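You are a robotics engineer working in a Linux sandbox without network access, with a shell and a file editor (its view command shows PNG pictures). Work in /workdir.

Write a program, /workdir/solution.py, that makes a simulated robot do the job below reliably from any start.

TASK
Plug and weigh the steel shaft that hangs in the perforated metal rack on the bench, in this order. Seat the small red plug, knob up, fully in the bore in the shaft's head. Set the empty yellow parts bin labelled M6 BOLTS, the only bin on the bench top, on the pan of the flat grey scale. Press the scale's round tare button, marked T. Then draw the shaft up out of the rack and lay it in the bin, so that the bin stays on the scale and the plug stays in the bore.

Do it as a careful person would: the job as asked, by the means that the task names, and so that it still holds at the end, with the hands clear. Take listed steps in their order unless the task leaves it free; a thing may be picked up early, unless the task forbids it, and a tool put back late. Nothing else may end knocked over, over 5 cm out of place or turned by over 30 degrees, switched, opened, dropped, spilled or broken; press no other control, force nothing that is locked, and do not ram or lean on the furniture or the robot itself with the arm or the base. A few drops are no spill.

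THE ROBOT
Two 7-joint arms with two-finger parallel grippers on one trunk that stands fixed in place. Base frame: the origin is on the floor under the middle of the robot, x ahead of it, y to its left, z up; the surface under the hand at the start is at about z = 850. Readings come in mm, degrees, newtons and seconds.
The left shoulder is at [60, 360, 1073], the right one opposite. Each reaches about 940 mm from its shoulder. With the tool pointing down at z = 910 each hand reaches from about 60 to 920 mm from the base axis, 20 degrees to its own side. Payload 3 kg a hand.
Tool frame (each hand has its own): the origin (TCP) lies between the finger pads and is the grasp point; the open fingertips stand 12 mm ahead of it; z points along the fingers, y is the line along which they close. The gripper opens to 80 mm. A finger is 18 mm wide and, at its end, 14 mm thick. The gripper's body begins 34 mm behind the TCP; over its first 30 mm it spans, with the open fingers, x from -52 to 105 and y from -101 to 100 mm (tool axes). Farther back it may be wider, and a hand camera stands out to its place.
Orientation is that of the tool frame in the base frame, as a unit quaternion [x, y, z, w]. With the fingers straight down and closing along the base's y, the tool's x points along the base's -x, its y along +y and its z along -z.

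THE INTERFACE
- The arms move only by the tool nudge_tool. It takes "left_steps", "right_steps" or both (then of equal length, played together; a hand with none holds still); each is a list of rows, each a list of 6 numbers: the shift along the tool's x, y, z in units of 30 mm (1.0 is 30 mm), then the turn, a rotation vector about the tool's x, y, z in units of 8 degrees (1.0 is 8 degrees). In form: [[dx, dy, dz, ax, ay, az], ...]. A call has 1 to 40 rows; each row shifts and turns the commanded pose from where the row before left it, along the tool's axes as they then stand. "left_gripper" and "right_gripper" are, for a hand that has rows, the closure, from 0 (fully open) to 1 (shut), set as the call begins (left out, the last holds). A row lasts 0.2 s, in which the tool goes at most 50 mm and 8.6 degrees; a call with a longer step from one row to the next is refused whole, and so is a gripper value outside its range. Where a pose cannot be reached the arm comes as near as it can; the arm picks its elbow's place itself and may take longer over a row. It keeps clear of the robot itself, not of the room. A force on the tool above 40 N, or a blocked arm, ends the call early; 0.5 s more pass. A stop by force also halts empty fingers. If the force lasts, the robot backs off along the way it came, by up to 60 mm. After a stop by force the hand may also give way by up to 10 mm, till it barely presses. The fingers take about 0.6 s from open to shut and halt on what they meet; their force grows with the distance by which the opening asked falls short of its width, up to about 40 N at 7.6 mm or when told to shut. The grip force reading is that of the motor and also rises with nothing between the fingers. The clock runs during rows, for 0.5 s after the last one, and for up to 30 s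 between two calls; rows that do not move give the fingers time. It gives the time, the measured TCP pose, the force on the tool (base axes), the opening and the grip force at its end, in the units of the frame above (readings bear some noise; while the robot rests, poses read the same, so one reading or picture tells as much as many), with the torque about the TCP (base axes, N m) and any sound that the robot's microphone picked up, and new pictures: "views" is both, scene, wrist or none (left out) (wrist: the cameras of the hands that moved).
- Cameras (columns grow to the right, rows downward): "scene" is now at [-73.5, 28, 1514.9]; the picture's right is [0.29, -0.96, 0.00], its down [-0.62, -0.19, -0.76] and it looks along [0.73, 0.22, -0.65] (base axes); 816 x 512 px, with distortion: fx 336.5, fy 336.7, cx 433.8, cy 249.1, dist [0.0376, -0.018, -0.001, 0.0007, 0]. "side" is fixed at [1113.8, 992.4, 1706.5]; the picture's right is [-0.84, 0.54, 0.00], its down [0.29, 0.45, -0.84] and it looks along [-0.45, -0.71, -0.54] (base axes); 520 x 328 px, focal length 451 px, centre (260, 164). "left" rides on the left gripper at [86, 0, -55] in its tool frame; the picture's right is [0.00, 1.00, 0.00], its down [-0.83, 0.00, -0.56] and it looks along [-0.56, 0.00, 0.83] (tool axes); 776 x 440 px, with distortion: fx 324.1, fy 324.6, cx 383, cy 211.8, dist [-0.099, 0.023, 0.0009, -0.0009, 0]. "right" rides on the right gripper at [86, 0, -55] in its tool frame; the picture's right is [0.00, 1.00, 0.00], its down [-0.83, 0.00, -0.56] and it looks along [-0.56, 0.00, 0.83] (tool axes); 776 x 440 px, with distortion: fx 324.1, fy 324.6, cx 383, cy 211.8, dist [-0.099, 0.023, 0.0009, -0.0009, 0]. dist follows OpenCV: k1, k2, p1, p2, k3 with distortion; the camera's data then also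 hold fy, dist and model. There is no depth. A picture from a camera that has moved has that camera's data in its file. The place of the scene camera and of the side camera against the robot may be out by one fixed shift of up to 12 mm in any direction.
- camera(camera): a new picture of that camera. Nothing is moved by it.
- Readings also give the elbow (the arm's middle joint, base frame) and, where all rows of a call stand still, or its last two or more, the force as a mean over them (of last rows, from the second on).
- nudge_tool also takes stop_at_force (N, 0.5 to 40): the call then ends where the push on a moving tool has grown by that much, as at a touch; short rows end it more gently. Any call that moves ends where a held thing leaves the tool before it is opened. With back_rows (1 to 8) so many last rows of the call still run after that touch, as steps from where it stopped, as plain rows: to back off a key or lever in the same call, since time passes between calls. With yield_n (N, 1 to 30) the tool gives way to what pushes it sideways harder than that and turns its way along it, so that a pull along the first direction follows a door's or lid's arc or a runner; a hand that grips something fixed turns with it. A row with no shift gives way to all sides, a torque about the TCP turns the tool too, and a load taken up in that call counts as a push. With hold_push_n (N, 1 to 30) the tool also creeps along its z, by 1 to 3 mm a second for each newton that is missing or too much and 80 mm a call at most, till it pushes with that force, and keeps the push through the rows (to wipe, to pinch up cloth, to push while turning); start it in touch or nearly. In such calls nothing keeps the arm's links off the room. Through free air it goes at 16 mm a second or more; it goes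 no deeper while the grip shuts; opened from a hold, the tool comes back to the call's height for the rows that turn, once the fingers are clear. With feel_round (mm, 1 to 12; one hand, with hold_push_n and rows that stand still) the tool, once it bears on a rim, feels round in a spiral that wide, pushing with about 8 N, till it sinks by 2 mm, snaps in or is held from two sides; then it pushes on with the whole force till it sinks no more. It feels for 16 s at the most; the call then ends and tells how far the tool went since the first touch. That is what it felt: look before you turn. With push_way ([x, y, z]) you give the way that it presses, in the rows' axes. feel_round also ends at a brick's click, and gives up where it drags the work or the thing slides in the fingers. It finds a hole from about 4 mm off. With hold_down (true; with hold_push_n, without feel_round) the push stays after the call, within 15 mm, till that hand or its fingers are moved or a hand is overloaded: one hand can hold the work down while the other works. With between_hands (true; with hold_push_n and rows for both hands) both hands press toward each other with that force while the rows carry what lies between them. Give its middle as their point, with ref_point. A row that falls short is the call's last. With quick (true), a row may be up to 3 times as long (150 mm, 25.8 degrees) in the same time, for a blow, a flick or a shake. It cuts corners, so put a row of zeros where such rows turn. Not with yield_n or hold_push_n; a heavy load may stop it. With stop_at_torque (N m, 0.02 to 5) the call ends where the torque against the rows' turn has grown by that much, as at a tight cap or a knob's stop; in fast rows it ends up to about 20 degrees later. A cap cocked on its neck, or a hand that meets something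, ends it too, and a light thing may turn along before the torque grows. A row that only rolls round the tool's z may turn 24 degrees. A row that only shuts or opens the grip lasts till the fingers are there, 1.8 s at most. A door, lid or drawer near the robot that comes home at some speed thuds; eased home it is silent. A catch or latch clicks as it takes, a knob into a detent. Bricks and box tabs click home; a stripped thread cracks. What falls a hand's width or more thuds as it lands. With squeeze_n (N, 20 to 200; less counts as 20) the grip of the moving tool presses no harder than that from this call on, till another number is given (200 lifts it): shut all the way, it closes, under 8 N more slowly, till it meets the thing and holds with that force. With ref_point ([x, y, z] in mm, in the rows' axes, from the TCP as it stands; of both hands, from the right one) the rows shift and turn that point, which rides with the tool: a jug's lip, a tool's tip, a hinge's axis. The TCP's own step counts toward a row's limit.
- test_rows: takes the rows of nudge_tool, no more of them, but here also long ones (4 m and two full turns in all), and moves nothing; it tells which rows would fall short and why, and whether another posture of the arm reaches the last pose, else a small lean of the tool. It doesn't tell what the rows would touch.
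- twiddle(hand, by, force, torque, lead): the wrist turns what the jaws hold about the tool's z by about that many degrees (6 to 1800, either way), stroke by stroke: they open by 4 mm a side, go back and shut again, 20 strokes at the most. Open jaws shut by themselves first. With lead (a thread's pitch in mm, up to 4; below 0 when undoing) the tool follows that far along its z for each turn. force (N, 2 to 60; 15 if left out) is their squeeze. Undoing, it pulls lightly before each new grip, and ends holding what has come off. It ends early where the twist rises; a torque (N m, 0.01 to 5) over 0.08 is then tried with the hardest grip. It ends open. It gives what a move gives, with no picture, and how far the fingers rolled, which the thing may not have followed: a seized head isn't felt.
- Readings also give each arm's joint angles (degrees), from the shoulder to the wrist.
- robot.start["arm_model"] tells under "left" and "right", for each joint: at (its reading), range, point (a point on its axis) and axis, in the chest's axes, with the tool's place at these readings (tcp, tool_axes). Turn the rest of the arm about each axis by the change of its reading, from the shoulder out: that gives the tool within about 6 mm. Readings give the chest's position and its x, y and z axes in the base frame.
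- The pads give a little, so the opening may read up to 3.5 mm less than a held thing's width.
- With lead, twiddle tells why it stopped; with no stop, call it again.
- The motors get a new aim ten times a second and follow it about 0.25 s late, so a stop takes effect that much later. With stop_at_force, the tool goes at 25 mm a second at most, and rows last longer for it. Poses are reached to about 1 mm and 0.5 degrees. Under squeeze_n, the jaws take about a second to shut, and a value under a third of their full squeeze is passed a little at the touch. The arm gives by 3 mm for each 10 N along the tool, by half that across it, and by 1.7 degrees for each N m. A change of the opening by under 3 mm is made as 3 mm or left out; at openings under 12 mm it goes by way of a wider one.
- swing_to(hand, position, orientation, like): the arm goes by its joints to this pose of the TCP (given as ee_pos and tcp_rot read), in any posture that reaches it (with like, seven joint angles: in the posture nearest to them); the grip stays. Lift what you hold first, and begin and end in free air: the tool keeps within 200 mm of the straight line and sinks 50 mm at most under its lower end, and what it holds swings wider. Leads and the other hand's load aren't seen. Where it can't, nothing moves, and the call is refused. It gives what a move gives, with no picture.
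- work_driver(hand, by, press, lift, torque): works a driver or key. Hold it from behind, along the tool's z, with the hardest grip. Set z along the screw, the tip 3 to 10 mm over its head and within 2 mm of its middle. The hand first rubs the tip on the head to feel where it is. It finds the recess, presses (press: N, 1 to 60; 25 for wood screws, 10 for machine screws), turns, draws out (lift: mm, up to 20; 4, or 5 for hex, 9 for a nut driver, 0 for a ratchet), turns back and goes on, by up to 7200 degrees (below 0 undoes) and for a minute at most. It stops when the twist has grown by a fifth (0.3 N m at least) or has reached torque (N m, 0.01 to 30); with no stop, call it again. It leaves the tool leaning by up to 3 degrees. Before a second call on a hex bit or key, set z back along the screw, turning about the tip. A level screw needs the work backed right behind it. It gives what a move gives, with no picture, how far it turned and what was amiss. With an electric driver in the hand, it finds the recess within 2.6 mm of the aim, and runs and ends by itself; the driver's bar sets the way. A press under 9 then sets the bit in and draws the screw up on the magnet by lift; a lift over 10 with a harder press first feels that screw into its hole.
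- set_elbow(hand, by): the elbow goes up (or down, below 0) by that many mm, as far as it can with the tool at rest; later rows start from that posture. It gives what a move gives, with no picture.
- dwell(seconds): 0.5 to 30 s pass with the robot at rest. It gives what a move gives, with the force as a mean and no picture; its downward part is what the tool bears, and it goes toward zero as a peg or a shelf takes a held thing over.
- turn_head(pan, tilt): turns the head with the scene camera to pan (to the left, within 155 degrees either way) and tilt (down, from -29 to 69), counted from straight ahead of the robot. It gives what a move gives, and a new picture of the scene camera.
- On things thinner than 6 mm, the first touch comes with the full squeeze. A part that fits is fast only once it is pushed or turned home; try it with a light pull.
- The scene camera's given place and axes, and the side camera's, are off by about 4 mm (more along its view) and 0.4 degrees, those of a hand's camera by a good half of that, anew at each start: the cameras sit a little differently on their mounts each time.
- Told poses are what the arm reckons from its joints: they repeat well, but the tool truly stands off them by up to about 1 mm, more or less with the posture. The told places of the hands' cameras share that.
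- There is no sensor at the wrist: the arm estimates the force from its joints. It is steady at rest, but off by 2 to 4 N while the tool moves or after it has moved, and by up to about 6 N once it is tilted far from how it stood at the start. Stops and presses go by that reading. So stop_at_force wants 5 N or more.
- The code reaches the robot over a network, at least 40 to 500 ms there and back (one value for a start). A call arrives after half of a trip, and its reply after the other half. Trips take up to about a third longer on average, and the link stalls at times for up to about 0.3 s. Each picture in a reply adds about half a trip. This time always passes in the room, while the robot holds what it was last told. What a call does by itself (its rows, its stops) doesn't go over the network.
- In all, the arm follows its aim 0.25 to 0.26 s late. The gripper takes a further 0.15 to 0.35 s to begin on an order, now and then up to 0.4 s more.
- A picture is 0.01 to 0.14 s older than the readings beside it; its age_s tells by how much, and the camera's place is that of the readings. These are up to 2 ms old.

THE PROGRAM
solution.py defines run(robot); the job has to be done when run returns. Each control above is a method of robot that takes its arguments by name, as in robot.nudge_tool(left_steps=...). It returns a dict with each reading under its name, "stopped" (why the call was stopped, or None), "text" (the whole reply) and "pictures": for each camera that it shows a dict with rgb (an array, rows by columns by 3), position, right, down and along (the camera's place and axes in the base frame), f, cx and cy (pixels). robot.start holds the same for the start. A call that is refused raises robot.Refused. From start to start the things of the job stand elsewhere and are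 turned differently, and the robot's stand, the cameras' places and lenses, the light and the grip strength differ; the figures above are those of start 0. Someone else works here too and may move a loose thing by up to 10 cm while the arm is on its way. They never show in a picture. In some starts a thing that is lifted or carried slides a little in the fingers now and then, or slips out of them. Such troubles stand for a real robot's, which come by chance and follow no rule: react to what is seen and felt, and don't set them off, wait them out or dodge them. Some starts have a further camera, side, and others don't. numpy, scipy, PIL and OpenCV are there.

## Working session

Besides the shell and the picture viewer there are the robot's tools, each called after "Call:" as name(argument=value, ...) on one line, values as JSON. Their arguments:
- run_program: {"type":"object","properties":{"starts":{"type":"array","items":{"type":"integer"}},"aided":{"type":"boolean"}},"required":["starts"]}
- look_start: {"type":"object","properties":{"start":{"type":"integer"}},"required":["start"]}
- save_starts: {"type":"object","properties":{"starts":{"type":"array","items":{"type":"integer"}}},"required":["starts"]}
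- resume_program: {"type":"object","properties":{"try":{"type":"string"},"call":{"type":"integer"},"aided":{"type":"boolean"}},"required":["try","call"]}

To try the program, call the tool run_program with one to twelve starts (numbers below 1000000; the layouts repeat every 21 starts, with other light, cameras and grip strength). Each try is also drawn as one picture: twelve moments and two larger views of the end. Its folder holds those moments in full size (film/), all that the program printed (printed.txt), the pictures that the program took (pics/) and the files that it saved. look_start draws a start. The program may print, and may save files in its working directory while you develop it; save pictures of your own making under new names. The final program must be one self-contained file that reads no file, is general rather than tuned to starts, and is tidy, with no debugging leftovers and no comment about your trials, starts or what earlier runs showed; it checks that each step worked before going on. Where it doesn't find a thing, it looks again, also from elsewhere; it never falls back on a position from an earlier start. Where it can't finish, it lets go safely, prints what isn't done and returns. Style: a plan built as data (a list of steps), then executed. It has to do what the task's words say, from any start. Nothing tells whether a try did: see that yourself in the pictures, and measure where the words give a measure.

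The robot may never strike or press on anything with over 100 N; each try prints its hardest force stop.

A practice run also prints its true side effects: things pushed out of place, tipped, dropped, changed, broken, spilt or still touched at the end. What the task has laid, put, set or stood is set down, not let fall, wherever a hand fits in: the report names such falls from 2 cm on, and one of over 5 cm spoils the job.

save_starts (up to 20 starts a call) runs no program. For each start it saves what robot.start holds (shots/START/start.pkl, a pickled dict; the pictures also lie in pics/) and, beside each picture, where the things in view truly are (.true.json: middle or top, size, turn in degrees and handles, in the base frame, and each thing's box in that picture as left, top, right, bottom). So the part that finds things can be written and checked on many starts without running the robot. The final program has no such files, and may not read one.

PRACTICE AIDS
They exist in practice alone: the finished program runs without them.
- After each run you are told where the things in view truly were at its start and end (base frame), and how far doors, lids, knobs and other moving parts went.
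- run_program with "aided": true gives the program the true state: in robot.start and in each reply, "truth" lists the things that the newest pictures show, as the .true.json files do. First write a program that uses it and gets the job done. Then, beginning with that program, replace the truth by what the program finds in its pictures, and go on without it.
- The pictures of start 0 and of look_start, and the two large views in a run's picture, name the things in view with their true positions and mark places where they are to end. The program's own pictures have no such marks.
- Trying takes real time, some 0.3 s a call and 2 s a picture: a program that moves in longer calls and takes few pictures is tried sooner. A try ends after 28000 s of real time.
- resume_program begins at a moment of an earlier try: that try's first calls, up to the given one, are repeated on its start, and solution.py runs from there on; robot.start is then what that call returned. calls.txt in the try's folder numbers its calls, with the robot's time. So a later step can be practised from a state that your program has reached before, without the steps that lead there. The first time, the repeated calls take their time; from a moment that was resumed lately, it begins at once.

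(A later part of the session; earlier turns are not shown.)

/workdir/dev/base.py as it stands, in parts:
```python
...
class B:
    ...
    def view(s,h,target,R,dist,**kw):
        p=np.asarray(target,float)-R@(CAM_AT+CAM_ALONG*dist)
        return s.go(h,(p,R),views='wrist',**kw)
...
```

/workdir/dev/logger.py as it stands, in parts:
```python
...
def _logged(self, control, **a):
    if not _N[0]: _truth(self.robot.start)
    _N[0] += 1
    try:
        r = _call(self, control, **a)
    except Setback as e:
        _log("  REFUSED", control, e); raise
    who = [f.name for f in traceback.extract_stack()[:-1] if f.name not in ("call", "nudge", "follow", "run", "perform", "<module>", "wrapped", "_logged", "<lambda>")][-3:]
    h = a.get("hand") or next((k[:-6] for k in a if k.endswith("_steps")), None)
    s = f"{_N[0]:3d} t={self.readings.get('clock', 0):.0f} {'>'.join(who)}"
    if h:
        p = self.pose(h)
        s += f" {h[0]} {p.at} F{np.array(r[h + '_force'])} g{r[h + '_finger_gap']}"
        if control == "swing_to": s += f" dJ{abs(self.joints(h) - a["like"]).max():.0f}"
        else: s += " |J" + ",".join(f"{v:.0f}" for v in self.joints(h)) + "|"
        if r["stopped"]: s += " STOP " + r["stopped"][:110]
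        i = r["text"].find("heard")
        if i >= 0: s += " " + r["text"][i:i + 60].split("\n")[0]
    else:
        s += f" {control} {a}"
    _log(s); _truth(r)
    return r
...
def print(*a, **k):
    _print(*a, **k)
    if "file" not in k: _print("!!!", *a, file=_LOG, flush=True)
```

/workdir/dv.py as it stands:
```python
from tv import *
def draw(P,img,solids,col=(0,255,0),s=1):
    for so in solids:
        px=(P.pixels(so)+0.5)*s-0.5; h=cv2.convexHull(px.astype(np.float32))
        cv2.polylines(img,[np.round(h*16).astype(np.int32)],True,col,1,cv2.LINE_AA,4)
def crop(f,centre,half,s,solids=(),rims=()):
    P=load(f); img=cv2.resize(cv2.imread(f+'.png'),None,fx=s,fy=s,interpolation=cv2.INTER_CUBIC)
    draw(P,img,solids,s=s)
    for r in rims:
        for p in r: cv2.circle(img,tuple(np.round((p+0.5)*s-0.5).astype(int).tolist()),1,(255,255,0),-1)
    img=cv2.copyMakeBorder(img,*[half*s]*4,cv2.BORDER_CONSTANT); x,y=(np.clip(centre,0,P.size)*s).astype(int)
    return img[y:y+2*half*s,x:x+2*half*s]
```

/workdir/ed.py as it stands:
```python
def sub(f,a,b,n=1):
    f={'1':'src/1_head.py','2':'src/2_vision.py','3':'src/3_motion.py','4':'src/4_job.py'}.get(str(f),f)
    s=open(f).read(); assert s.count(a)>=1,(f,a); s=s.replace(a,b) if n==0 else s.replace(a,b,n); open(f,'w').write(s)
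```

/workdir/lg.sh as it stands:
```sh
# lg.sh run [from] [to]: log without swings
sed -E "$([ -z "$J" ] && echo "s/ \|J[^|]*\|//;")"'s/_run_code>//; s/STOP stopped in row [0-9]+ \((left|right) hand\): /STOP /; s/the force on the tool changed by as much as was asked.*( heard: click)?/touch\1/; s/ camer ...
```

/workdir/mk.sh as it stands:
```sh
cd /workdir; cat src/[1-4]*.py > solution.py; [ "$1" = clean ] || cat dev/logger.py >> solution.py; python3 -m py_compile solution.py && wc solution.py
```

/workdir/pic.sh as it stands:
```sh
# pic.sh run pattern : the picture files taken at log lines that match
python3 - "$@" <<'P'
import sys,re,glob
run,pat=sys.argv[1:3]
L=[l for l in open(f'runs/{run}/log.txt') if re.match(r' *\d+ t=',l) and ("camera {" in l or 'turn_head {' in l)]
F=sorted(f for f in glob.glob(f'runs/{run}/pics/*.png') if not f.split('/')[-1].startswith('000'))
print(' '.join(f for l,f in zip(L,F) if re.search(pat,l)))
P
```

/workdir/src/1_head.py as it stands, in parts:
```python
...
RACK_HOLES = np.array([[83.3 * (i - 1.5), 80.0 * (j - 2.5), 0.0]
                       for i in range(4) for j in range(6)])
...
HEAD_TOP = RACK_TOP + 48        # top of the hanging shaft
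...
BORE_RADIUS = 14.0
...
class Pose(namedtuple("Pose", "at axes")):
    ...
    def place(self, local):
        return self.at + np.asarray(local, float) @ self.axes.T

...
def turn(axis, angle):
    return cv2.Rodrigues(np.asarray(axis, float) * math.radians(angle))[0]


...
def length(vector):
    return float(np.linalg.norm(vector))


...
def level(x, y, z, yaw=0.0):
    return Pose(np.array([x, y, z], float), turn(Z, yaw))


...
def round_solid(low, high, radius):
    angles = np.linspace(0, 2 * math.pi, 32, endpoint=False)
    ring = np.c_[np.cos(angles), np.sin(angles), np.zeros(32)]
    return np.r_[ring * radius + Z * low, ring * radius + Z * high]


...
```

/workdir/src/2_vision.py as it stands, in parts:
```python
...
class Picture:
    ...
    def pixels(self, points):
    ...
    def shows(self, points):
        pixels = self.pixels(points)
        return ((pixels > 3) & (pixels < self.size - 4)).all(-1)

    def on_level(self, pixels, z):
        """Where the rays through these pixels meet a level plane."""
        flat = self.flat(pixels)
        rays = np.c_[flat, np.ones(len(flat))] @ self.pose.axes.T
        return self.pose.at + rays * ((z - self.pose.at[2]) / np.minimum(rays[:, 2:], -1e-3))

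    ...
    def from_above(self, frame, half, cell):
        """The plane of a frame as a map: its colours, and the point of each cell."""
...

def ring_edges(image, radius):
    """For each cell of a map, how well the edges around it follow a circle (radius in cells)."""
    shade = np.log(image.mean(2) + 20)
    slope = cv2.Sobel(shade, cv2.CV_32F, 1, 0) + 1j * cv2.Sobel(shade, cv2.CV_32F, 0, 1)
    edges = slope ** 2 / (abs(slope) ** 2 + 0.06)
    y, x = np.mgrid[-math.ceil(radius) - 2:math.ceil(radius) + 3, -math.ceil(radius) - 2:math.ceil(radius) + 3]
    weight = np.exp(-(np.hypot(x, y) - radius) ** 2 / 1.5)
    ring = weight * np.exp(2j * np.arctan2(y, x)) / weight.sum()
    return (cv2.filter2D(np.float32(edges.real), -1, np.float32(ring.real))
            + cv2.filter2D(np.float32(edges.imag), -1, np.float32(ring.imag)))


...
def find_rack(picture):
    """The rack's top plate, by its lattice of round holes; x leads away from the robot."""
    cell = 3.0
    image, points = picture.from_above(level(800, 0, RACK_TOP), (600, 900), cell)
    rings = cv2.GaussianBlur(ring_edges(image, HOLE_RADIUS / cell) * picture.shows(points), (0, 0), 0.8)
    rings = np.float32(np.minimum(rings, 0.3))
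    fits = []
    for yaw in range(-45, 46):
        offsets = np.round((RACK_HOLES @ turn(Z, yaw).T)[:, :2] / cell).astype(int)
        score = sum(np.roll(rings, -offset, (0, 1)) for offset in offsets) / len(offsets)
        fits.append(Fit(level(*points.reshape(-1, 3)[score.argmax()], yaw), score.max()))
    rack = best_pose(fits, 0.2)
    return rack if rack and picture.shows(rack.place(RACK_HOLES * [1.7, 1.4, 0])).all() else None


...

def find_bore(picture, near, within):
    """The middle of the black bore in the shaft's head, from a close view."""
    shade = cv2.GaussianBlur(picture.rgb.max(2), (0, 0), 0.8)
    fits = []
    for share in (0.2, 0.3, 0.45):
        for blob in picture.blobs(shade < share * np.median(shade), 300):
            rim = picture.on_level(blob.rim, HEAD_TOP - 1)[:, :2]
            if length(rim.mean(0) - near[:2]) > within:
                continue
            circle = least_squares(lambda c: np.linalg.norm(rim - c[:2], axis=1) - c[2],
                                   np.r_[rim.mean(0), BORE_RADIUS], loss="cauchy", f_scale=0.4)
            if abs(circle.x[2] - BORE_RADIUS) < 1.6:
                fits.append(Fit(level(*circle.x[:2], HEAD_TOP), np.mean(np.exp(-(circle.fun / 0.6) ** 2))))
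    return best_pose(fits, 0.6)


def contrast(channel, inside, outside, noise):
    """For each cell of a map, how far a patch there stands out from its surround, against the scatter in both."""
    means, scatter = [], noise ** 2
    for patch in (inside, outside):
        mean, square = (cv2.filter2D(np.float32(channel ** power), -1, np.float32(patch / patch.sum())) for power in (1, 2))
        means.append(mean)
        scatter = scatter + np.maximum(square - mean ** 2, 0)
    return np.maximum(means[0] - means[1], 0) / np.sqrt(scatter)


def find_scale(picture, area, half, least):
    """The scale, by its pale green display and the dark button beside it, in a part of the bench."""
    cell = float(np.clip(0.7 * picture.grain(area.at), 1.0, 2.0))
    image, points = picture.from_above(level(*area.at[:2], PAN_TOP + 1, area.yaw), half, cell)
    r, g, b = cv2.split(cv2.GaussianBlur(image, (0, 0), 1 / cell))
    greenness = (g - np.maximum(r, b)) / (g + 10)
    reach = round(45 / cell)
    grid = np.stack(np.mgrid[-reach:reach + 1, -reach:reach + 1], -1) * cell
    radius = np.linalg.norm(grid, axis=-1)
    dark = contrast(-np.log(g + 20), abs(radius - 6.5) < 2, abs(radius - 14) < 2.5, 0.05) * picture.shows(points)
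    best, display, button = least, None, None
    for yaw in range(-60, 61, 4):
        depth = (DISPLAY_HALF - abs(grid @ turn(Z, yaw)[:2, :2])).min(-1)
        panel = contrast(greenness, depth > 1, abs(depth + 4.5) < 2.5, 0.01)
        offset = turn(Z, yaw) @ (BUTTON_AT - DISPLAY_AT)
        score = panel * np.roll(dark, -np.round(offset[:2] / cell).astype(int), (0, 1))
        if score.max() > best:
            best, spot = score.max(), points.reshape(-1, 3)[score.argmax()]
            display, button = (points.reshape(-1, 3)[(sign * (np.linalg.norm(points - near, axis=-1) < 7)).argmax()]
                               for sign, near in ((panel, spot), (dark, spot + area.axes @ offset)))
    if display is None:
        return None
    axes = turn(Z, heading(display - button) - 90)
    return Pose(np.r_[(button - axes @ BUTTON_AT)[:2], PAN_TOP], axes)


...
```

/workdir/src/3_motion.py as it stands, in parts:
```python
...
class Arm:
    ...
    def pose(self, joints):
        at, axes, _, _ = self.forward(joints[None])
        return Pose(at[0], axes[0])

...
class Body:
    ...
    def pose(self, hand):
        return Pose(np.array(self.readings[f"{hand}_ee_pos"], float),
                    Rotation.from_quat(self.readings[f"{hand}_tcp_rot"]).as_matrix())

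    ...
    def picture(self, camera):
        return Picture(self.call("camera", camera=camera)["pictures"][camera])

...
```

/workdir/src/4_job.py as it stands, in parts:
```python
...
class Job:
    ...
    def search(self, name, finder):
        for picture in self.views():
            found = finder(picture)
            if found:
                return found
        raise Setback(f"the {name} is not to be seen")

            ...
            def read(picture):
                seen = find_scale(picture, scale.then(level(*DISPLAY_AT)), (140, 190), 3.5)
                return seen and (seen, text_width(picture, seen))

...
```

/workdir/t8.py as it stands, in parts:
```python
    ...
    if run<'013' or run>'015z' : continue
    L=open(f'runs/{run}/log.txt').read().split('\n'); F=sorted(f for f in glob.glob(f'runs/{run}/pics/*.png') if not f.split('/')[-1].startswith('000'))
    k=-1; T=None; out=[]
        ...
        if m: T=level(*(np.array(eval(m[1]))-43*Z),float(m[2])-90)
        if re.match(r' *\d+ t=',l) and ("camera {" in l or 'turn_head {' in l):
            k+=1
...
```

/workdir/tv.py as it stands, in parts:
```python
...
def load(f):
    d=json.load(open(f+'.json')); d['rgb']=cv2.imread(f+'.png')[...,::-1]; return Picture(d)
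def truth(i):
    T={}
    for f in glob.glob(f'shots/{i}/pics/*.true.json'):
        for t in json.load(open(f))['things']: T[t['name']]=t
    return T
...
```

Call:
run_program(starts=[1,5,6,7,9,17], aided=true)

```text
start 1: the program crashed; ended at 20 s after 11 calls; force stops 0; side effects: none; picture: runs/020_start1/film.png
truly, at the start (base frame, mm): red bore plug middle [459.0, -862.0, 867.0], turned 50.0 degrees; shaft bore at A4 top [550.0, -368.0, 999.0], turned -90.0 degrees; yellow parts bin middle [350.0, -124.0, 893.0], turned -71.0 degrees; kitchen scale pan top [373.0, -580.0, 868.0], turned -90.0 degrees; kitchen scale tare button middle [269.0, -635.0, 869.0], slid to -0.0 (shut 0.0, open 2.0); steel shaft middle [550.0, -368.0, 948.0], turned -16.0 degrees; clamp wedge bolt middle [720.0, -10.0, 1138.0], slid to 0.0 (shut 0.0, open 72.0); red sealing clamp middle [791.0, 100.0, 1232.0], turned to 100.0 degrees (shut 0.0, open 100.0); leak tester start button middle [510.0, 128.0, 886.0], slid to -0.0 (shut 0.0, open 4.0); laser marker door middle [590.0, 359.0, 1061.0], turned to 0.0 degrees (shut 0.0, open 115.0); kitchen scale middle [355.0, -580.0, 859.0], turned -90.0 degrees; leak tester power switch middle [507.0, 177.0, 879.0], turned to 0.0 degrees (shut 0.0, open 90.0)
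truly, at the end (base frame, mm): red bore plug middle [459.0, -862.0, 867.0], turned 50.0 degrees; shaft bore at A4 top [550.0, -368.0, 999.0], turned -90.0 degrees; yellow parts bin middle [350.0, -124.0, 893.0], turned -71.0 degrees; kitchen scale pan top [373.0, -580.0, 868.0], turned -90.0 degrees; kitchen scale tare button middle [269.0, -635.0, 869.0], slid to -0.0 (shut 0.0, open 2.0); steel shaft middle [550.0, -368.0, 948.0], turned -16.0 degrees; clamp wedge bolt middle [720.0, -10.0, 1138.0], slid to 0.0 (shut 0.0, open 72.0); kitchen scale middle [355.0, -580.0, 859.0], turned -90.0 degrees
truly, parts that move: kitchen scale tare button slides from 0 (shut) to 2 (open) mm: -0 at the start, -0 to -0 on the way, -0 at the end; clamp wedge bolt slides from 0 (shut) to 72 (open) mm: 0 at the start, 0 to 0 on the way, 0 at the end; red sealing clamp turns from 0 (shut) to 100 (open) degrees: 100 at the start, 100 to 100 on the way, 100 at the end; leak tester start button slides from 0 (shut) to 4 (open) mm: -0 at the start, -0 to -0 on the way, -0 at the end; laser marker door turns from 0 (shut) to 115 (open) degrees: 0 at the start, 0 to 0 on the way, 0 at the end; leak tester power switch turns from 0 (shut) to 90 (open) degrees: 0 at the start, 0 to 0 on the way, 0 at the end; right bench drawer slides from 0 (shut) to 340 (open) mm: 0 at the start, 0 to 0 on the way, 0 at the end
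Traceback (most recent call last):
  File "solution.py", line 1402, in run
    if not perform(job, step):
           ~~~~~~~^^^^^^^^^^^
  File "solution.py", line 1389, in perform
    step.act(job)
    ~~~~~~~~^^^^^
  File "solution.py", line 1133, in seat_plug
    self.sight_bore(route)
    ~~~~~~~~~~~~~~~^^^^^^^
  File "solution.py", line 1098, in sight_bore
    self.begin(Route(hand, route.way[::-1], None, self.body.arms[hand].after(route.joints, route.way), 0))
    ~~~~~~~~~~^^^^^^^^^^^^^^^^^^^^^^^^^^^^^^^^^^^^^^^^^^^^^^^^^^^^^^^^^^^^^^^^^^^^^^^^^^^^^^^^^^^^^^^^^^^^
  File "solution.py", line 866, in begin
    if len(route.way) > 1 and not self.body.can_follow(route.hand, route.way):
                                  ~~~~~~~~~~~~~~~~~~~~^^^^^^^^^^^^^^^^^^^^^^^
  File "solution.py", line 737, in can_follow
    return f"{hand} hand would fall short" not in self.call("test_rows", **{f"{hand}_steps": rows[:40].tolist()})
                                                  ~~~~~~~~~^^^^^^^^^^^^^^^^^^^^^^^^^^^^^^^^^^^^^^^^^^^^^^^^^^^^^^
  File "solution.py", line 1442, in _logged
    s += f" {h[0]} {p.at} F{np.array(r[h + '_force'])} g{r[h + '_finger_gap']}"
                                     ~^^^^^^^^^^^^^^
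KeyError: 'right_force'

start 5: the program crashed; ended at 34 s after 20 calls; force stops 0; side effects: none; picture: runs/020_start5/film.png
truly, at the start (base frame, mm): red bore plug middle [418.0, -255.0, 867.0], turned -40.0 degrees; shaft bore at A4 top [600.0, 82.0, 999.0], turned -90.0 degrees; yellow parts bin middle [418.0, 252.0, 893.0], turned -150.0 degrees; kitchen scale pan top [423.0, -130.0, 868.0], turned -90.0 degrees; kitchen scale tare button middle [319.0, -185.0, 869.0], slid to -0.0 (shut 0.0, open 2.0); steel shaft middle [600.0, 82.0, 948.0], turned -16.0 degrees; clamp wedge bolt middle [770.0, 440.0, 1138.0], slid to 0.0 (shut 0.0, open 72.0); red sealing clamp middle [841.0, 550.0, 1232.0], turned to 100.0 degrees (shut 0.0, open 100.0); kitchen scale middle [405.0, -130.0, 859.0], turned -90.0 degrees
truly, at the end (base frame, mm): red bore plug middle [418.0, -255.0, 867.0], turned -40.0 degrees; shaft bore at A4 top [600.0, 82.0, 999.0], turned -90.0 degrees; yellow parts bin middle [418.0, 252.0, 893.0], turned -150.0 degrees; kitchen scale pan top [423.0, -130.0, 868.0], turned -90.0 degrees; kitchen scale tare button middle [319.0, -185.0, 869.0], slid to -0.0 (shut 0.0, open 2.0); steel shaft middle [600.0, 82.0, 948.0], turned -16.0 degrees; clamp wedge bolt middle [770.0, 440.0, 1138.0], slid to 0.0 (shut 0.0, open 72.0); kitchen scale middle [405.0, -130.0, 859.0], turned -90.0 degrees
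truly, parts that move: kitchen scale tare button slides from 0 (shut) to 2 (open) mm: -0 at the start, -0 to -0 on the way, -0 at the end; clamp wedge bolt slides from 0 (shut) to 72 (open) mm: 0 at the start, 0 to 0 on the way, 0 at the end; red sealing clamp turns from 0 (shut) to 100 (open) degrees: 100 at the start, 100 to 100 on the way, 100 at the end; right bench drawer slides from 0 (shut) to 340 (open) mm: 0 at the start, 0 to 0 on the way, 0 at the end
Traceback (most recent call last):
  File "solution.py", line 1402, in run
    if not perform(job, step):
           ~~~~~~~^^^^^^^^^^^
  File "solution.py", line 1389, in perform
    step.act(job)
    ~~~~~~~~^^^^^
  File "solution.py", line 1133, in seat_plug
    self.sight_bore(route)
    ~~~~~~~~~~~~~~~^^^^^^^
  File "solution.py", line 1098, in sight_bore
    self.begin(Route(hand, route.way[::-1], None, self.body.arms[hand].after(route.joints, route.way), 0))
    ~~~~~~~~~~^^^^^^^^^^^^^^^^^^^^^^^^^^^^^^^^^^^^^^^^^^^^^^^^^^^^^^^^^^^^^^^^^^^^^^^^^^^^^^^^^^^^^^^^^^^^
  File "solution.py", line 866, in begin
    if len(route.way) > 1 and not self.body.can_follow(route.hand, route.way):
                                  ~~~~~~~~~~~~~~~~~~~~^^^^^^^^^^^^^^^^^^^^^^^
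  File "solution.py", line 737, in can_follow
    return f"{hand} hand would fall short" not in self.call("test_rows", **{f"{hand}_steps": rows[:40].tolist()})
                                                  ~~~~~~~~~^^^^^^^^^^^^^^^^^^^^^^^^^^^^^^^^^^^^^^^^^^^^^^^^^^^^^^
  File "solution.py", line 1442, in _logged
    s += f" {h[0]} {p.at} F{np.array(r[h + '_force'])} g{r[h + '_finger_gap']}"
                                     ~^^^^^^^^^^^^^^
KeyError: 'left_force'

start 6: the program crashed; ended at 55 s after 29 calls; force stops 0; side effects: none; picture: runs/020_start6/film.png
truly, at the start (base frame, mm): red bore plug middle [561.0, -355.0, 867.0], turned -44.0 degrees; shaft bore at A4 top [800.0, 182.0, 999.0], turned -90.0 degrees; yellow parts bin middle [575.0, 433.0, 893.0], turned 103.0 degrees; kitchen scale pan top [623.0, -30.0, 868.0], turned -90.0 degrees; kitchen scale tare button middle [519.0, -85.0, 869.0], slid to -0.0 (shut 0.0, open 2.0); steel shaft middle [800.0, 182.0, 948.0], turned -16.0 degrees; kitchen scale middle [605.0, -30.0, 859.0], turned -90.0 degrees; clamp wedge bolt middle [970.0, 540.0, 1138.0], slid to 0.0 (shut 0.0, open 72.0)
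truly, at the end (base frame, mm): red bore plug middle [561.0, -355.0, 867.0], turned -44.0 degrees; shaft bore at A4 top [800.0, 182.0, 999.0], turned -90.0 degrees; yellow parts bin middle [575.0, 433.0, 893.0], turned 103.0 degrees; kitchen scale pan top [623.0, -30.0, 868.0], turned -90.0 degrees; kitchen scale tare button middle [519.0, -85.0, 869.0], slid to -0.0 (shut 0.0, open 2.0); steel shaft middle [800.0, 182.0, 948.0], turned -16.0 degrees; kitchen scale middle [605.0, -30.0, 859.0], turned -90.0 degrees
truly, parts that move: kitchen scale tare button slides from 0 (shut) to 2 (open) mm: -0 at the start, -0 to -0 on the way, -0 at the end; clamp wedge bolt slides from 0 (shut) to 72 (open) mm: 0 at the start, 0 to 0 on the way, 0 at the end; right bench drawer slides from 0 (shut) to 340 (open) mm: 0 at the start, 0 to 0 on the way, 0 at the end
Traceback (most recent call last):
  File "solution.py", line 1402, in run
    if not perform(job, step):
           ~~~~~~~^^^^^^^^^^^
  File "solution.py", line 1389, in perform
    step.act(job)
    ~~~~~~~~^^^^^
  File "solution.py", line 1133, in seat_plug
    self.sight_bore(route)
    ~~~~~~~~~~~~~~~^^^^^^^
  File "solution.py", line 1098, in sight_bore
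    self.begin(Route(hand, route.way[::-1], None, self.body.arms[hand].after(route.joints, route.way), 0))
    ~~~~~~~~~~^^^^^^^^^^^^^^^^^^^^^^^^^^^^^^^^^^^^^^^^^^^^^^^^^^^^^^^^^^^^^^^^^^^^^^^^^^^^^^^^^^^^^^^^^^^^
  File "solution.py", line 866, in begin
    if len(route.way) > 1 and not self.body.can_follow(route.hand, route.way):
                                  ~~~~~~~~~~~~~~~~~~~~^^^^^^^^^^^^^^^^^^^^^^^
  File "solution.py", line 737, in can_follow
    return f"{hand} hand would fall short" not in self.call("test_rows", **{f"{hand}_steps": rows[:40].tolist()})
                                                  ~~~~~~~~~^^^^^^^^^^^^^^^^^^^^^^^^^^^^^^^^^^^^^^^^^^^^^^^^^^^^^^
  File "solution.py", line 1442, in _logged
    s += f" {h[0]} {p.at} F{np.array(r[h + '_force'])} g{r[h + '_finger_gap']}"
                                     ~^^^^^^^^^^^^^^
KeyError: 'left_force'

start 7: the program crashed; ended at 30 s after 15 calls; force stops 0; side effects: none; picture: runs/020_start7/film.png
truly, at the start (base frame, mm): red bore plug middle [768.0, -379.0, 867.0], turned 122.0 degrees; shaft bore at A4 top [900.0, 182.0, 999.0], turned -90.0 degrees; yellow parts bin middle [716.0, 215.0, 893.0], turned -19.0 degrees; kitchen scale pan top [723.0, -30.0, 868.0], turned -90.0 degrees; kitchen scale tare button middle [619.0, -85.0, 869.0], slid to -0.0 (shut 0.0, open 2.0); steel shaft middle [900.0, 182.0, 948.0], turned -16.0 degrees; kitchen scale middle [705.0, -30.0, 859.0], turned -90.0 degrees
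truly, at the end (base frame, mm): red bore plug middle [768.0, -379.0, 867.0], turned 122.0 degrees; shaft bore at A4 top [900.0, 182.0, 999.0], turned -90.0 degrees; yellow parts bin middle [716.0, 215.0, 893.0], turned -19.0 degrees; kitchen scale pan top [723.0, -30.0, 868.0], turned -90.0 degrees; kitchen scale tare button middle [619.0, -85.0, 869.0], slid to -0.0 (shut 0.0, open 2.0); steel shaft middle [900.0, 182.0, 948.0], turned -16.0 degrees; route card middle [910.0, -500.0, 850.0], turned -86.0 degrees; right bench drawer middle [732.0, -280.0, 740.0], slid to 0.0 (shut 0.0, open 340.0); steel parts dish middle [1060.0, -350.0, 871.0], turned -90.0 degrees; ink pad middle [900.0, -650.0, 858.0], turned -90.0 degrees; kitchen scale middle [705.0, -30.0, 859.0], turned -90.0 degrees
truly, parts that move: kitchen scale tare button slides from 0 (shut) to 2 (open) mm: -0 at the start, -0 to -0 on the way, -0 at the end; clamp wedge bolt slides from 0 (shut) to 72 (open) mm: 0 at the start, 0 to 0 on the way, 0 at the end; right bench drawer slides from 0 (shut) to 340 (open) mm: 0 at the start, 0 to 0 on the way, 0 at the end
Traceback (most recent call last):
  File "solution.py", line 1402, in run
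    if not perform(job, step):
           ~~~~~~~^^^^^^^^^^^
  File "solution.py", line 1389, in perform
    step.act(job)
    ~~~~~~~~^^^^^
  File "solution.py", line 1134, in seat_plug
    *path, put, above = self.take_plug(route, gaps)
                        ~~~~~~~~~~~~~~^^^^^^^^^^^^^
  File "solution.py", line 1118, in take_plug
    self.hover_over_plug(route)
    ~~~~~~~~~~~~~~~~~~~~^^^^^^^
  File "solution.py", line 1105, in hover_over_plug
    self.begin(route)
    ~~~~~~~~~~^^^^^^^
  File "solution.py", line 866, in begin
    if len(route.way) > 1 and not self.body.can_follow(route.hand, route.way):
                                  ~~~~~~~~~~~~~~~~~~~~^^^^^^^^^^^^^^^^^^^^^^^
  File "solution.py", line 737, in can_follow
    return f"{hand} hand would fall short" not in self.call("test_rows", **{f"{hand}_steps": rows[:40].tolist()})
                                                  ~~~~~~~~~^^^^^^^^^^^^^^^^^^^^^^^^^^^^^^^^^^^^^^^^^^^^^^^^^^^^^^
  File "solution.py", line 1442, in _logged
    s += f" {h[0]} {p.at} F{np.array(r[h + '_force'])} g{r[h + '_finger_gap']}"
                                     ~^^^^^^^^^^^^^^
KeyError: 'right_force'

start 9: the program crashed; ended at 35 s after 16 calls; force stops 0; side effects: none; picture: runs/020_start9/film.png
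truly, at the start (base frame, mm): red bore plug middle [335.0, -274.0, 867.0], turned 65.0 degrees; shaft bore at A4 top [550.0, 232.0, 999.0], turned -90.0 degrees; yellow parts bin middle [357.0, 329.0, 893.0], turned -163.0 degrees; kitchen scale pan top [373.0, 20.0, 868.0], turned -90.0 degrees; kitchen scale tare button middle [269.0, -35.0, 869.0], slid to -0.0 (shut 0.0, open 2.0); steel shaft middle [550.0, 232.0, 948.0], turned -16.0 degrees; clamp wedge bolt middle [720.0, 590.0, 1138.0], slid to 0.0 (shut 0.0, open 72.0); inspection stamp middle [805.0, -55.0, 887.0], turned -90.0 degrees; black jar lid middle [870.0, -130.0, 934.0], turned -90.0 degrees; kitchen scale middle [355.0, 20.0, 859.0], turned -90.0 degrees
truly, at the end (base frame, mm): red bore plug middle [335.0, -274.0, 867.0], turned 65.0 degrees; shaft bore at A4 top [550.0, 232.0, 999.0], turned -90.0 degrees; yellow parts bin middle [357.0, 329.0, 893.0], turned -163.0 degrees; kitchen scale pan top [373.0, 20.0, 868.0], turned -90.0 degrees; kitchen scale tare button middle [269.0, -35.0, 869.0], slid to -0.0 (shut 0.0, open 2.0); steel shaft middle [550.0, 232.0, 948.0], turned -16.0 degrees; clamp wedge bolt middle [720.0, 590.0, 1138.0], slid to 0.0 (shut 0.0, open 72.0); kitchen scale middle [355.0, 20.0, 859.0], turned -90.0 degrees
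truly, parts that move: kitchen scale tare button slides from 0 (shut) to 2 (open) mm: -0 at the start, -0 to -0 on the way, -0 at the end; clamp wedge bolt slides from 0 (shut) to 72 (open) mm: 0 at the start, 0 to 0 on the way, 0 at the end; right bench drawer slides from 0 (shut) to 340 (open) mm: 0 at the start, 0 to 0 on the way, 0 at the end
Traceback (most recent call last):
  File "solution.py", line 1402, in run
    if not perform(job, step):
           ~~~~~~~^^^^^^^^^^^
  File "solution.py", line 1389, in perform
    step.act(job)
    ~~~~~~~~^^^^^
  File "solution.py", line 1133, in seat_plug
    self.sight_bore(route)
    ~~~~~~~~~~~~~~~^^^^^^^
  File "solution.py", line 1098, in sight_bore
    self.begin(Route(hand, route.way[::-1], None, self.body.arms[hand].after(route.joints, route.way), 0))
    ~~~~~~~~~~^^^^^^^^^^^^^^^^^^^^^^^^^^^^^^^^^^^^^^^^^^^^^^^^^^^^^^^^^^^^^^^^^^^^^^^^^^^^^^^^^^^^^^^^^^^^
  File "solution.py", line 866, in begin
    if len(route.way) > 1 and not self.body.can_follow(route.hand, route.way):
                                  ~~~~~~~~~~~~~~~~~~~~^^^^^^^^^^^^^^^^^^^^^^^
  File "solution.py", line 737, in can_follow
    return f"{hand} hand would fall short" not in self.call("test_rows", **{f"{hand}_steps": rows[:40].tolist()})
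                                                  ~~~~~~~~~^^^^^^^^^^^^^^^^^^^^^^^^^^^^^^^^^^^^^^^^^^^^^^^^^^^^^^
  File "solution.py", line 1442, in _logged
    s += f" {h[0]} {p.at} F{np.array(r[h + '_force'])} g{r[h + '_finger_gap']}"
                                     ~^^^^^^^^^^^^^^
KeyError: 'left_force'

start 17: the program crashed; ended at 52 s after 22 calls; force stops 0; side effects: none; picture: runs/020_start17/film.png
truly, at the start (base frame, mm): red bore plug middle [373.0, -395.0, 867.0], turned 55.0 degrees; shaft bore at A4 top [550.0, 32.0, 999.0], turned -90.0 degrees; yellow parts bin middle [349.0, 212.0, 893.0], turned -170.0 degrees; kitchen scale pan top [373.0, -180.0, 868.0], turned -90.0 degrees; kitchen scale tare button middle [269.0, -235.0, 869.0], slid to -0.0 (shut 0.0, open 2.0); steel shaft middle [550.0, 32.0, 948.0], turned -16.0 degrees; clamp wedge bolt middle [720.0, 390.0, 1138.0], slid to 0.0 (shut 0.0, open 72.0); red sealing clamp middle [791.0, 500.0, 1232.0], turned to 100.0 degrees (shut 0.0, open 100.0); black jar lid middle [870.0, -330.0, 934.0], turned -90.0 degrees; inspection stamp middle [805.0, -255.0, 887.0], turned -90.0 degrees; steel parts dish middle [710.0, -500.0, 871.0], turned -90.0 degrees; rust oil jar middle [870.0, -330.0, 894.0], turned -90.0 degrees
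truly, at the end (base frame, mm): red bore plug middle [373.0, -395.0, 867.0], turned 55.0 degrees; shaft bore at A4 top [550.0, 32.0, 999.0], turned -90.0 degrees; yellow parts bin middle [349.0, 212.0, 893.0], turned -170.0 degrees; kitchen scale pan top [373.0, -180.0, 868.0], turned -90.0 degrees; kitchen scale tare button middle [269.0, -235.0, 869.0], slid to -0.0 (shut 0.0, open 2.0); steel shaft middle [550.0, 32.0, 948.0], turned -16.0 degrees; kitchen scale middle [355.0, -180.0, 859.0], turned -90.0 degrees
truly, parts that move: kitchen scale tare button slides from 0 (shut) to 2 (open) mm: -0 at the start, -0 to -0 on the way, -0 at the end; clamp wedge bolt slides from 0 (shut) to 72 (open) mm: 0 at the start, 0 to 0 on the way, 0 at the end; red sealing clamp turns from 0 (shut) to 100 (open) degrees: 100 at the start, 100 to 100 on the way, 100 at the end; right bench drawer slides from 0 (shut) to 340 (open) mm: 0 at the start, 0 to 0 on the way, 0 at the end
Traceback (most recent call last):
  File "solution.py", line 1402, in run
    if not perform(job, step):
           ~~~~~~~^^^^^^^^^^^
  File "solution.py", line 1389, in perform
    step.act(job)
    ~~~~~~~~^^^^^
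  File "solution.py", line 1133, in seat_plug
    self.sight_bore(route)
    ~~~~~~~~~~~~~~~^^^^^^^
  File "solution.py", line 1098, in sight_bore
    self.begin(Route(hand, route.way[::-1], None, self.body.arms[hand].after(route.joints, route.way), 0))
    ~~~~~~~~~~^^^^^^^^^^^^^^^^^^^^^^^^^^^^^^^^^^^^^^^^^^^^^^^^^^^^^^^^^^^^^^^^^^^^^^^^^^^^^^^^^^^^^^^^^^^^
  File "solution.py", line 866, in begin
    if len(route.way) > 1 and not self.body.can_follow(route.hand, route.way):
                                  ~~~~~~~~~~~~~~~~~~~~^^^^^^^^^^^^^^^^^^^^^^^
  File "solution.py", line 737, in can_follow
    return f"{hand} hand would fall short" not in self.call("test_rows", **{f"{hand}_steps": rows[:40].tolist()})
                                                  ~~~~~~~~~^^^^^^^^^^^^^^^^^^^^^^^^^^^^^^^^^^^^^^^^^^^^^^^^^^^^^^
  File "solution.py", line 1442, in _logged
    s += f" {h[0]} {p.at} F{np.array(r[h + '_force'])} g{r[h + '_finger_gap']}"
                                     ~^^^^^^^^^^^^^^
KeyError: 'left_force'
```

```bash
cd /workdir && python3 - <<'E'
from ed import sub
sub('dev/logger.py','''    if h:
        p = self''','''    if control == "test_rows":
        s += " test " + str(r.get(h + " hand would fall short", "ok"))[:230]
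    elif h:
        p = self''')
E
./mk.sh; sh lg.sh 020_start6 | cut -c1-140; sh lg.sh 020_start17 | cut -c1-140
```

```text
 1478  8734 73431 solution.py
          TRUE plug [561.0, -355.0, 867.0] -44.0 0
          TRUE bin [575.0, 433.0, 893.0] 103.0 0
          TRUE pan [623.0, -30.0, 868.0] -90.0 None
          TRUE shaft [800.0, 182.0, 948.0] -16.0 0
  3 t=6 survey>overview>head_picture turn_head {'pan': 11.0, 'tilt': 31.1}
        share 0.28/0.2
      find_rack -> [950. 228. 990.] yaw 0.0 (0.3s)
      find_scale -> [635.6 -25.2 868. ] yaw 0.0 (1.1s)
        share 0.80/0.65
      find_bin -> [589.7 442.3 850. ] yaw 13.5 (0.1s)
  5 t=12 view_bore>inspect>picture 'left'}
        share 0.47/0.6
      find_bore -> None (0.2s)
  9 t=20 view_bore>inspect>picture 'right'}
      find_bore -> None (0.2s)
 11 t=22 view_bore>inspect>picture 'right'}
        share 0.22/0.6
      find_bore -> None (0.1s)
 16 t=32 view_bore>inspect>picture 'left'}
        share 0.41/0.6
      find_bore -> None (0.2s)
 18 t=35 view_bore>inspect>picture 'left'}
        share 0.71/0.6
      find_bore -> [ 802.6  181.8 1038. ] yaw 0.0 (0.2s)
 20 t=37 close_up>inspect>picture 'left'}
      find_scale -> [625.6 -27.2 868. ] yaw 0.0 (0.7s)
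      text_width -> 27.5 (0.0s)
 25 t=45 close_up>inspect>picture 'right'}
      find_loose_plug -> [ 563.1 -352.8  850. ] yaw -0.0 (0.1s)
      choose(168) -> ('left', 19, 'hold=-180/150@[ 0.   0.  35.9] pick=-30 goal=bore put=-14 lean=0 steep=0 slant=0') (0.9s)
          TRUE plug [373.0, -395.0, 867.0] 55.0 0
          TRUE bin [349.0, 212.0, 893.0] -170.0 0
          TRUE pan [373.0, -180.0, 868.0] -90.0 None
          TRUE shaft [550.0, 32.0, 948.0] -16.0 0
  3 t=7 survey>overview>head_picture turn_head {'pan': -6.9, 'tilt': 56.3}
        share 0.30/0.2
      find_rack -> [686.  75. 990.] yaw 0.0 (0.3s)
      find_scale -> [ 381.6 -174.7  868. ] yaw 2.8 (2.0s)
        share 0.90/0.65
      find_bin -> [356.6 218.5 850. ] yaw 100.5 (0.1s)
  5 t=14 view_bore>inspect>picture 'left'}
        share 0.54/0.6
      find_bore -> None (0.1s)
  8 t=21 view_bore>inspect>picture 'right'}
        share 0.88/0.6
      find_bore -> [ 550.3   29.8 1038. ] yaw 0.0 (0.1s)
 12 t=30 close_up>inspect>picture 'left'}
      find_scale -> [ 372.7 -177.   868. ] yaw 0.7 (0.8s)
      text_width -> 28.5 (0.0s)
 17 t=40 close_up>inspect>picture 'right'}
      find_loose_plug -> [ 373.2 -395.8  850. ] yaw -0.0 (0.1s)
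      choose(168) -> ('left', 19, 'hold=-180/150@[ 0.   0.  35.9] pick=-42 goal=bore put=-9 lean=0 steep=0 slant=0') (0.8s)
```

```bash
cd /workdir && cat > t4.py <<'E'
from dv import *
import subprocess
ims=[]
for run,true,idx in (('020_start6',(800,182),(0,3,4)),('020_start17',(550,32),(0,1)),('020_start5',(600,82),(0,))):
    F=subprocess.run(['sh','pic.sh',run,'view_bore>inspect>picture'],capture_output=True,text=True).stdout.split()
    for k in idx:
        f=F[k][:-4]; P=load(f); pose=level(*true,HEAD_TOP)
        shade = cv2.GaussianBlur(P.rgb.max(2), (0, 0), 0.8); print(f,np.median(shade),shade[tuple(P.pixels(pose.at).astype(int)[::-1])])
        ims.append(crop(f,P.pixels(pose.at),50,4,[pose.place(round_solid(0,0,14))]))
cv2.imwrite('v/a.png',np.vstack([np.hstack(ims[:3]),np.hstack(ims[3:])]))
E
python3 t4.py
```

```text
runs/020_start6/pics/007_left 100.24266 8.849578Traceback (most recent call last):
  File "/workdir/t4.py", line 8, in <module>
    shade = cv2.GaussianBlur(P.rgb.max(2), (0, 0), 0.8); print(f,np.median(shade),shade[tuple(P.pixels(pose.at).astype(int)[::-1])])
                                                                                  ~~~~~^^^^^^^^^^^^^^^^^^^^^^^^^^^^^^^^^^^^^^^^^^^^
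IndexError: index 482 is out of bounds for axis 0 with size 440
```

View /workdir/v/a.png

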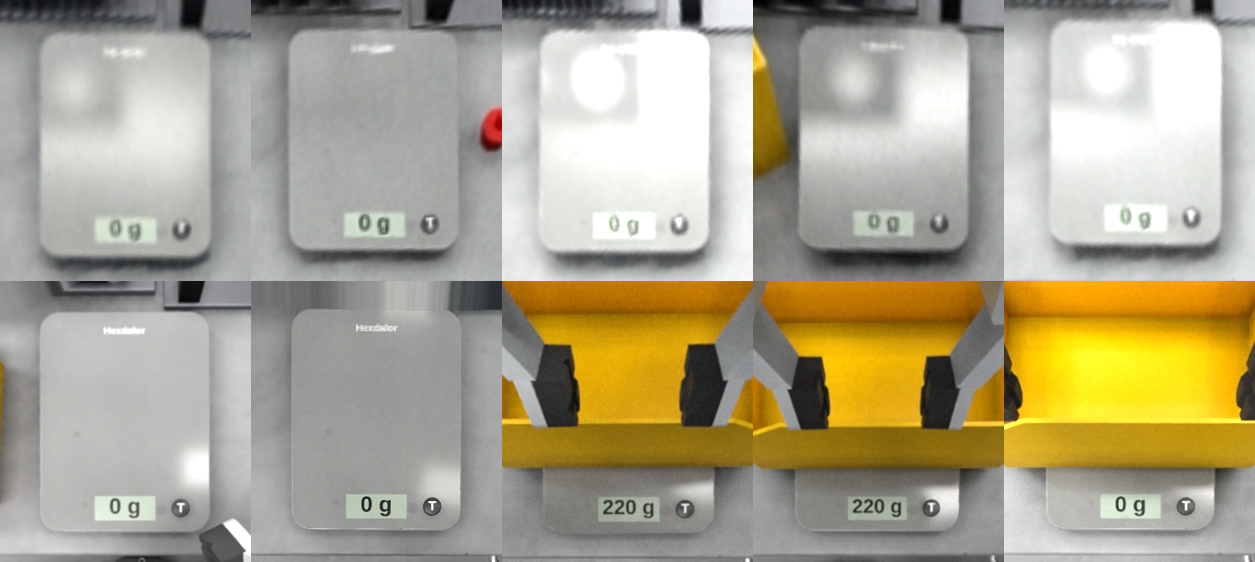

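```bash
cd /workdir && sed -i 's/(0,3,4)/(0,4)/; s/(0,1))/(0,1))/; s/; print(f,np.median.*//; s/((600,82),(0,))/((600,82),(0,1))/' t4.py && sed -i "s/(600,82),(0,))/(600,82),(0,)),('020_start9',(550,232),(0,))/" t4.py && python3 t4.py && grep -A2 "view_bore>inspect>pic" runs/020_start{1,5,7,9}/log.txt | grep -E "share|bore ->" | cut -c1-90
```

```text
runs/020_start1/log.txt-        share 0.78/0.6
runs/020_start1/log.txt-      find_bore -> [ 548.5 -369.2 1038. ] yaw 0.0 (0.1s)
runs/020_start5/log.txt-        share 0.56/0.6
runs/020_start5/log.txt-      find_bore -> None (0.1s)
runs/020_start5/log.txt-        share 0.62/0.6
runs/020_start5/log.txt-      find_bore -> [ 598.1   83.7 1038. ] yaw 0.0 (0.1s)
runs/020_start7/log.txt-        share 0.83/0.6
runs/020_start7/log.txt-      find_bore -> [ 899.1  181.3 1038. ] yaw 0.0 (0.1s)
runs/020_start9/log.txt-        share 0.84/0.6
runs/020_start9/log.txt-      find_bore -> [ 550.4  232.8 1038. ] yaw 0.0 (0.1s)
```

View /workdir/v/a.png

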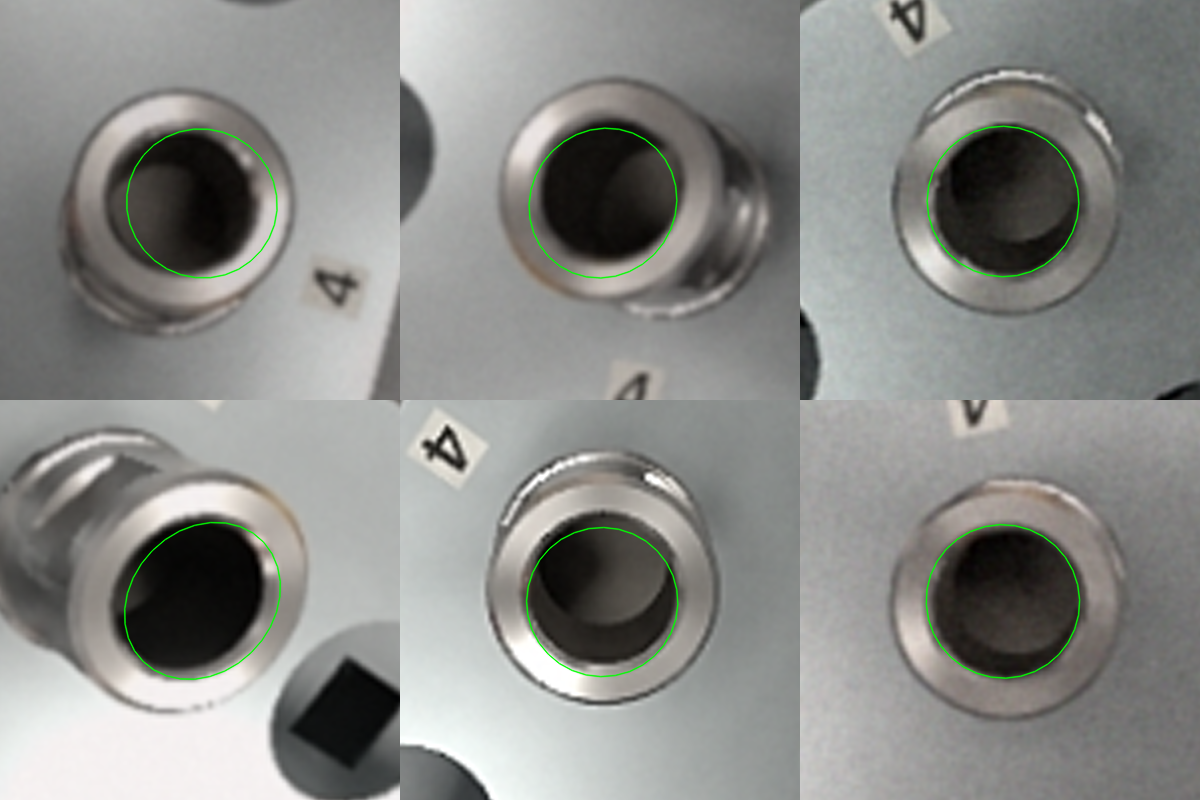

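```bash
cd /workdir && python3 - <<'E'
from ed import sub
s=open('src/2_vision.py').read()
a=s.index('def find_bore'); b=s.index('def contrast'); c=s.index('def find_scale')
contrast=s[b:c]
s=s[:a]+'''def find_bore(picture, near, within):
    """The middle of the dark bore in the shaft's bright head, from a close view."""
    image, points = picture.from_above(level(*near[:2], HEAD_TOP - 1), (within + 25, within + 25), 1.0)
    shade, radius = image.mean(2), np.linalg.norm(offsets(20, 1.0), axis=-1)
    score = contrast(-np.log(shade + 20), abs(radius - 11.5) < 1.5, abs(radius - 17) < 2, 0.15)
    score *= picture.shows(points) & (np.linalg.norm(points - near, axis=-1) < within)
    cell = np.array(np.unravel_index(score.argmax(), score.shape))
    rays, radii = round_solid(0, 0, 1)[:32, :2], np.arange(10, 18, 0.1)
    profiles = ndimage.map_coordinates(shade, np.moveaxis(cell + rays[:, None] * radii[:, None], -1, 0))
    rim = rays * radii[np.gradient(profiles, axis=1).argmax(1), None]
    circle = least_squares(lambda c: np.linalg.norm(rim - c[:2], axis=1) - c[2], [0, 0, BORE_RADIUS],
                           loss="cauchy", f_scale=0.4)
    if score.max() < 2 or abs(circle.x[2] - BORE_RADIUS) > 1.4 or np.mean(abs(circle.fun) < 0.7) < 0.7:
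        return None
    return level(*(points[tuple(cell)][:2] + circle.x[:2]), HEAD_TOP)


'''+s[c:]
s=s.replace('def ring_edges','''def offsets(reach, cell):
    """The place of each cell of a square map against its middle one."""
    count = round(reach / cell)
    return np.stack(np.mgrid[-count:count + 1, -count:count + 1], -1) * cell


'''+contrast+'def ring_edges')
s=s.replace('''    reach = round(45 / cell)
    grid = np.stack(np.mgrid[-reach:reach + 1, -reach:reach + 1], -1) * cell
''','''    grid = offsets(45, cell)
''').replace("offsets = np.round((RACK_HOLES @ turn(Z, yaw).T)[:, :2] / cell).astype(int)","holes = np.round((RACK_HOLES @ turn(Z, yaw).T)[:, :2] / cell).astype(int)").replace("score = sum(np.roll(rings, -offset, (0, 1)) for offset in offsets) / len(offsets)","score = sum(np.roll(rings, -hole, (0, 1)) for hole in holes) / len(holes)")
open('src/2_vision.py','w').write(s)
E
cat > t9.py <<'E'
from tv import *
import re,os
src=open('src/2_vision.py').read(); src=src[src.index('def find_bore'):src.index('def find_scale')].replace("    if score.max() <","    global BEST; BEST=f'{score.max():.1f}/r{circle.x[2]:.1f}/{np.mean(abs(circle.fun) < 0.7):.2f}'\n    if score.max() <")
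exec(src)
for run in sorted(os.listdir('runs')):
    if run<'014' or not os.path.exists(f'runs/{run}/log.txt'): continue
    L=open(f'runs/{run}/log.txt').read().split('\n'); F=sorted(f for f in glob.glob(f'runs/{run}/pics/*.png') if not f.split('/')[-1].startswith('000'))
    k=-1; out=[]; i=int(run.split('start')[1]); sh=np.r_[truth(i)['steel shaft']['centre'][:2],HEAD_TOP]
    for n,l in enumerate(L):
        if re.match(r' *\d+ t=',l) and ("camera {" in l or 'turn_head {' in l):
            k+=1
            if k<len(F) and len(out)<5 and re.search('survey>inspect|view_bore>inspect|sight_bore',l):
                P=load(F[k][:-4]); s='sight' in l
                near=sh+[4,3,0] if s else P.on_level([388,220],HEAD_TOP)[0]
                r=find_bore(P,near,30 if s else 150)
                out.append(('s' if s else 'v')+(f'{(r.at-sh)[:2]}' if r else f'None({length(near-sh):.0f})')+BEST)
    print(run[:3]+run[9:],' '.join(out))
E
python3 t9.py
```

```text
0140 v[-0.2  0.2]3.0/r14.3/0.81 s[ 0.1 -1.1]4.0/r14.1/1.00 s[ 0.  -0.9]3.9/r14.0/0.94
0141 v[-1.7 -1.2]3.5/r14.0/0.97
0142 v[-0.5  0.7]3.1/r13.8/0.81 s[-0.1  1.2]3.5/r14.0/1.00
0143 v[ 2.5 -0.3]2.8/r14.4/0.88 s[ 1.4 -0.5]4.0/r14.5/1.00 s[ 1.4 -0.9]4.3/r14.2/0.97 s[ 1.6 -0.8]4.4/r14.4/0.97
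0144 vNone(27)3.0/r13.5/0.66 s[0.9 0.2]2.6/r13.5/0.97
0145 v[-2.5  0.5]3.6/r14.0/1.00 s[ 0.4 -1.6]3.0/r14.0/1.00
0150 v[-0.2 -0.1]3.2/r14.3/0.94 s[-0.1 -1. ]4.0/r14.1/0.94
0151 v[-1.7 -1.3]3.6/r14.1/0.91 s[ 1.8 -0.6]4.5/r13.9/0.97
0153 v[ 2.1 -0.3]2.7/r14.4/0.78 s[ 1.5 -0.3]4.0/r14.4/1.00
0154 v[-0.4 -0.2]2.8/r13.8/0.72 s[0.7 0.5]2.5/r13.3/0.94
0155 v[-2.6  0.5]3.7/r14.1/1.00 s[ 0.2 -1.5]3.1/r13.9/0.94
0156 v[2.3 2.2]2.9/r13.4/0.81 s[4.1 0.5]2.5/r13.2/1.00 s[3.8 1.8]2.9/r13.1/1.00 s[4.1 2. ]2.2/r13.2/0.97 s[4.5 0.6]2.3/r13.2/0.97
0157 v[-1.1 -0.5]3.7/r13.8/0.84 s[ 1.6 -0.3]2.2/r13.7/1.00 s[ 1.5 -0.4]2.2/r13.7/1.00
0158 vNone(18)3.2/r14.0/0.69 s[-1.   0.4]3.4/r14.0/1.00 s[-0.9  0.4]3.4/r14.1/1.00 s[-0.2  0.5]3.8/r14.1/1.00
0201 v[-1.5 -1.3]3.4/r14.1/0.91
02017 v[0.4 1.1]3.3/r13.9/0.91 v[ 0.4 -2.4]4.6/r13.8/0.72
0205 v[-1.7  1.7]3.1/r14.5/0.88 v[-2.   2.1]2.8/r14.5/0.75
0206 v[4.1 0.9]2.8/r13.9/0.81 vNone(187)1.4/r11.9/0.53 vNone(126)1.5/r12.6/0.41 vNone(201)1.5/r12.3/0.53 v[ 2.6 -0.8]3.2/r13.6/0.88
0207 v[-1.  -0.8]3.8/r13.8/0.97
0209 v[0.3 0.8]3.4/r14.0/0.88
```

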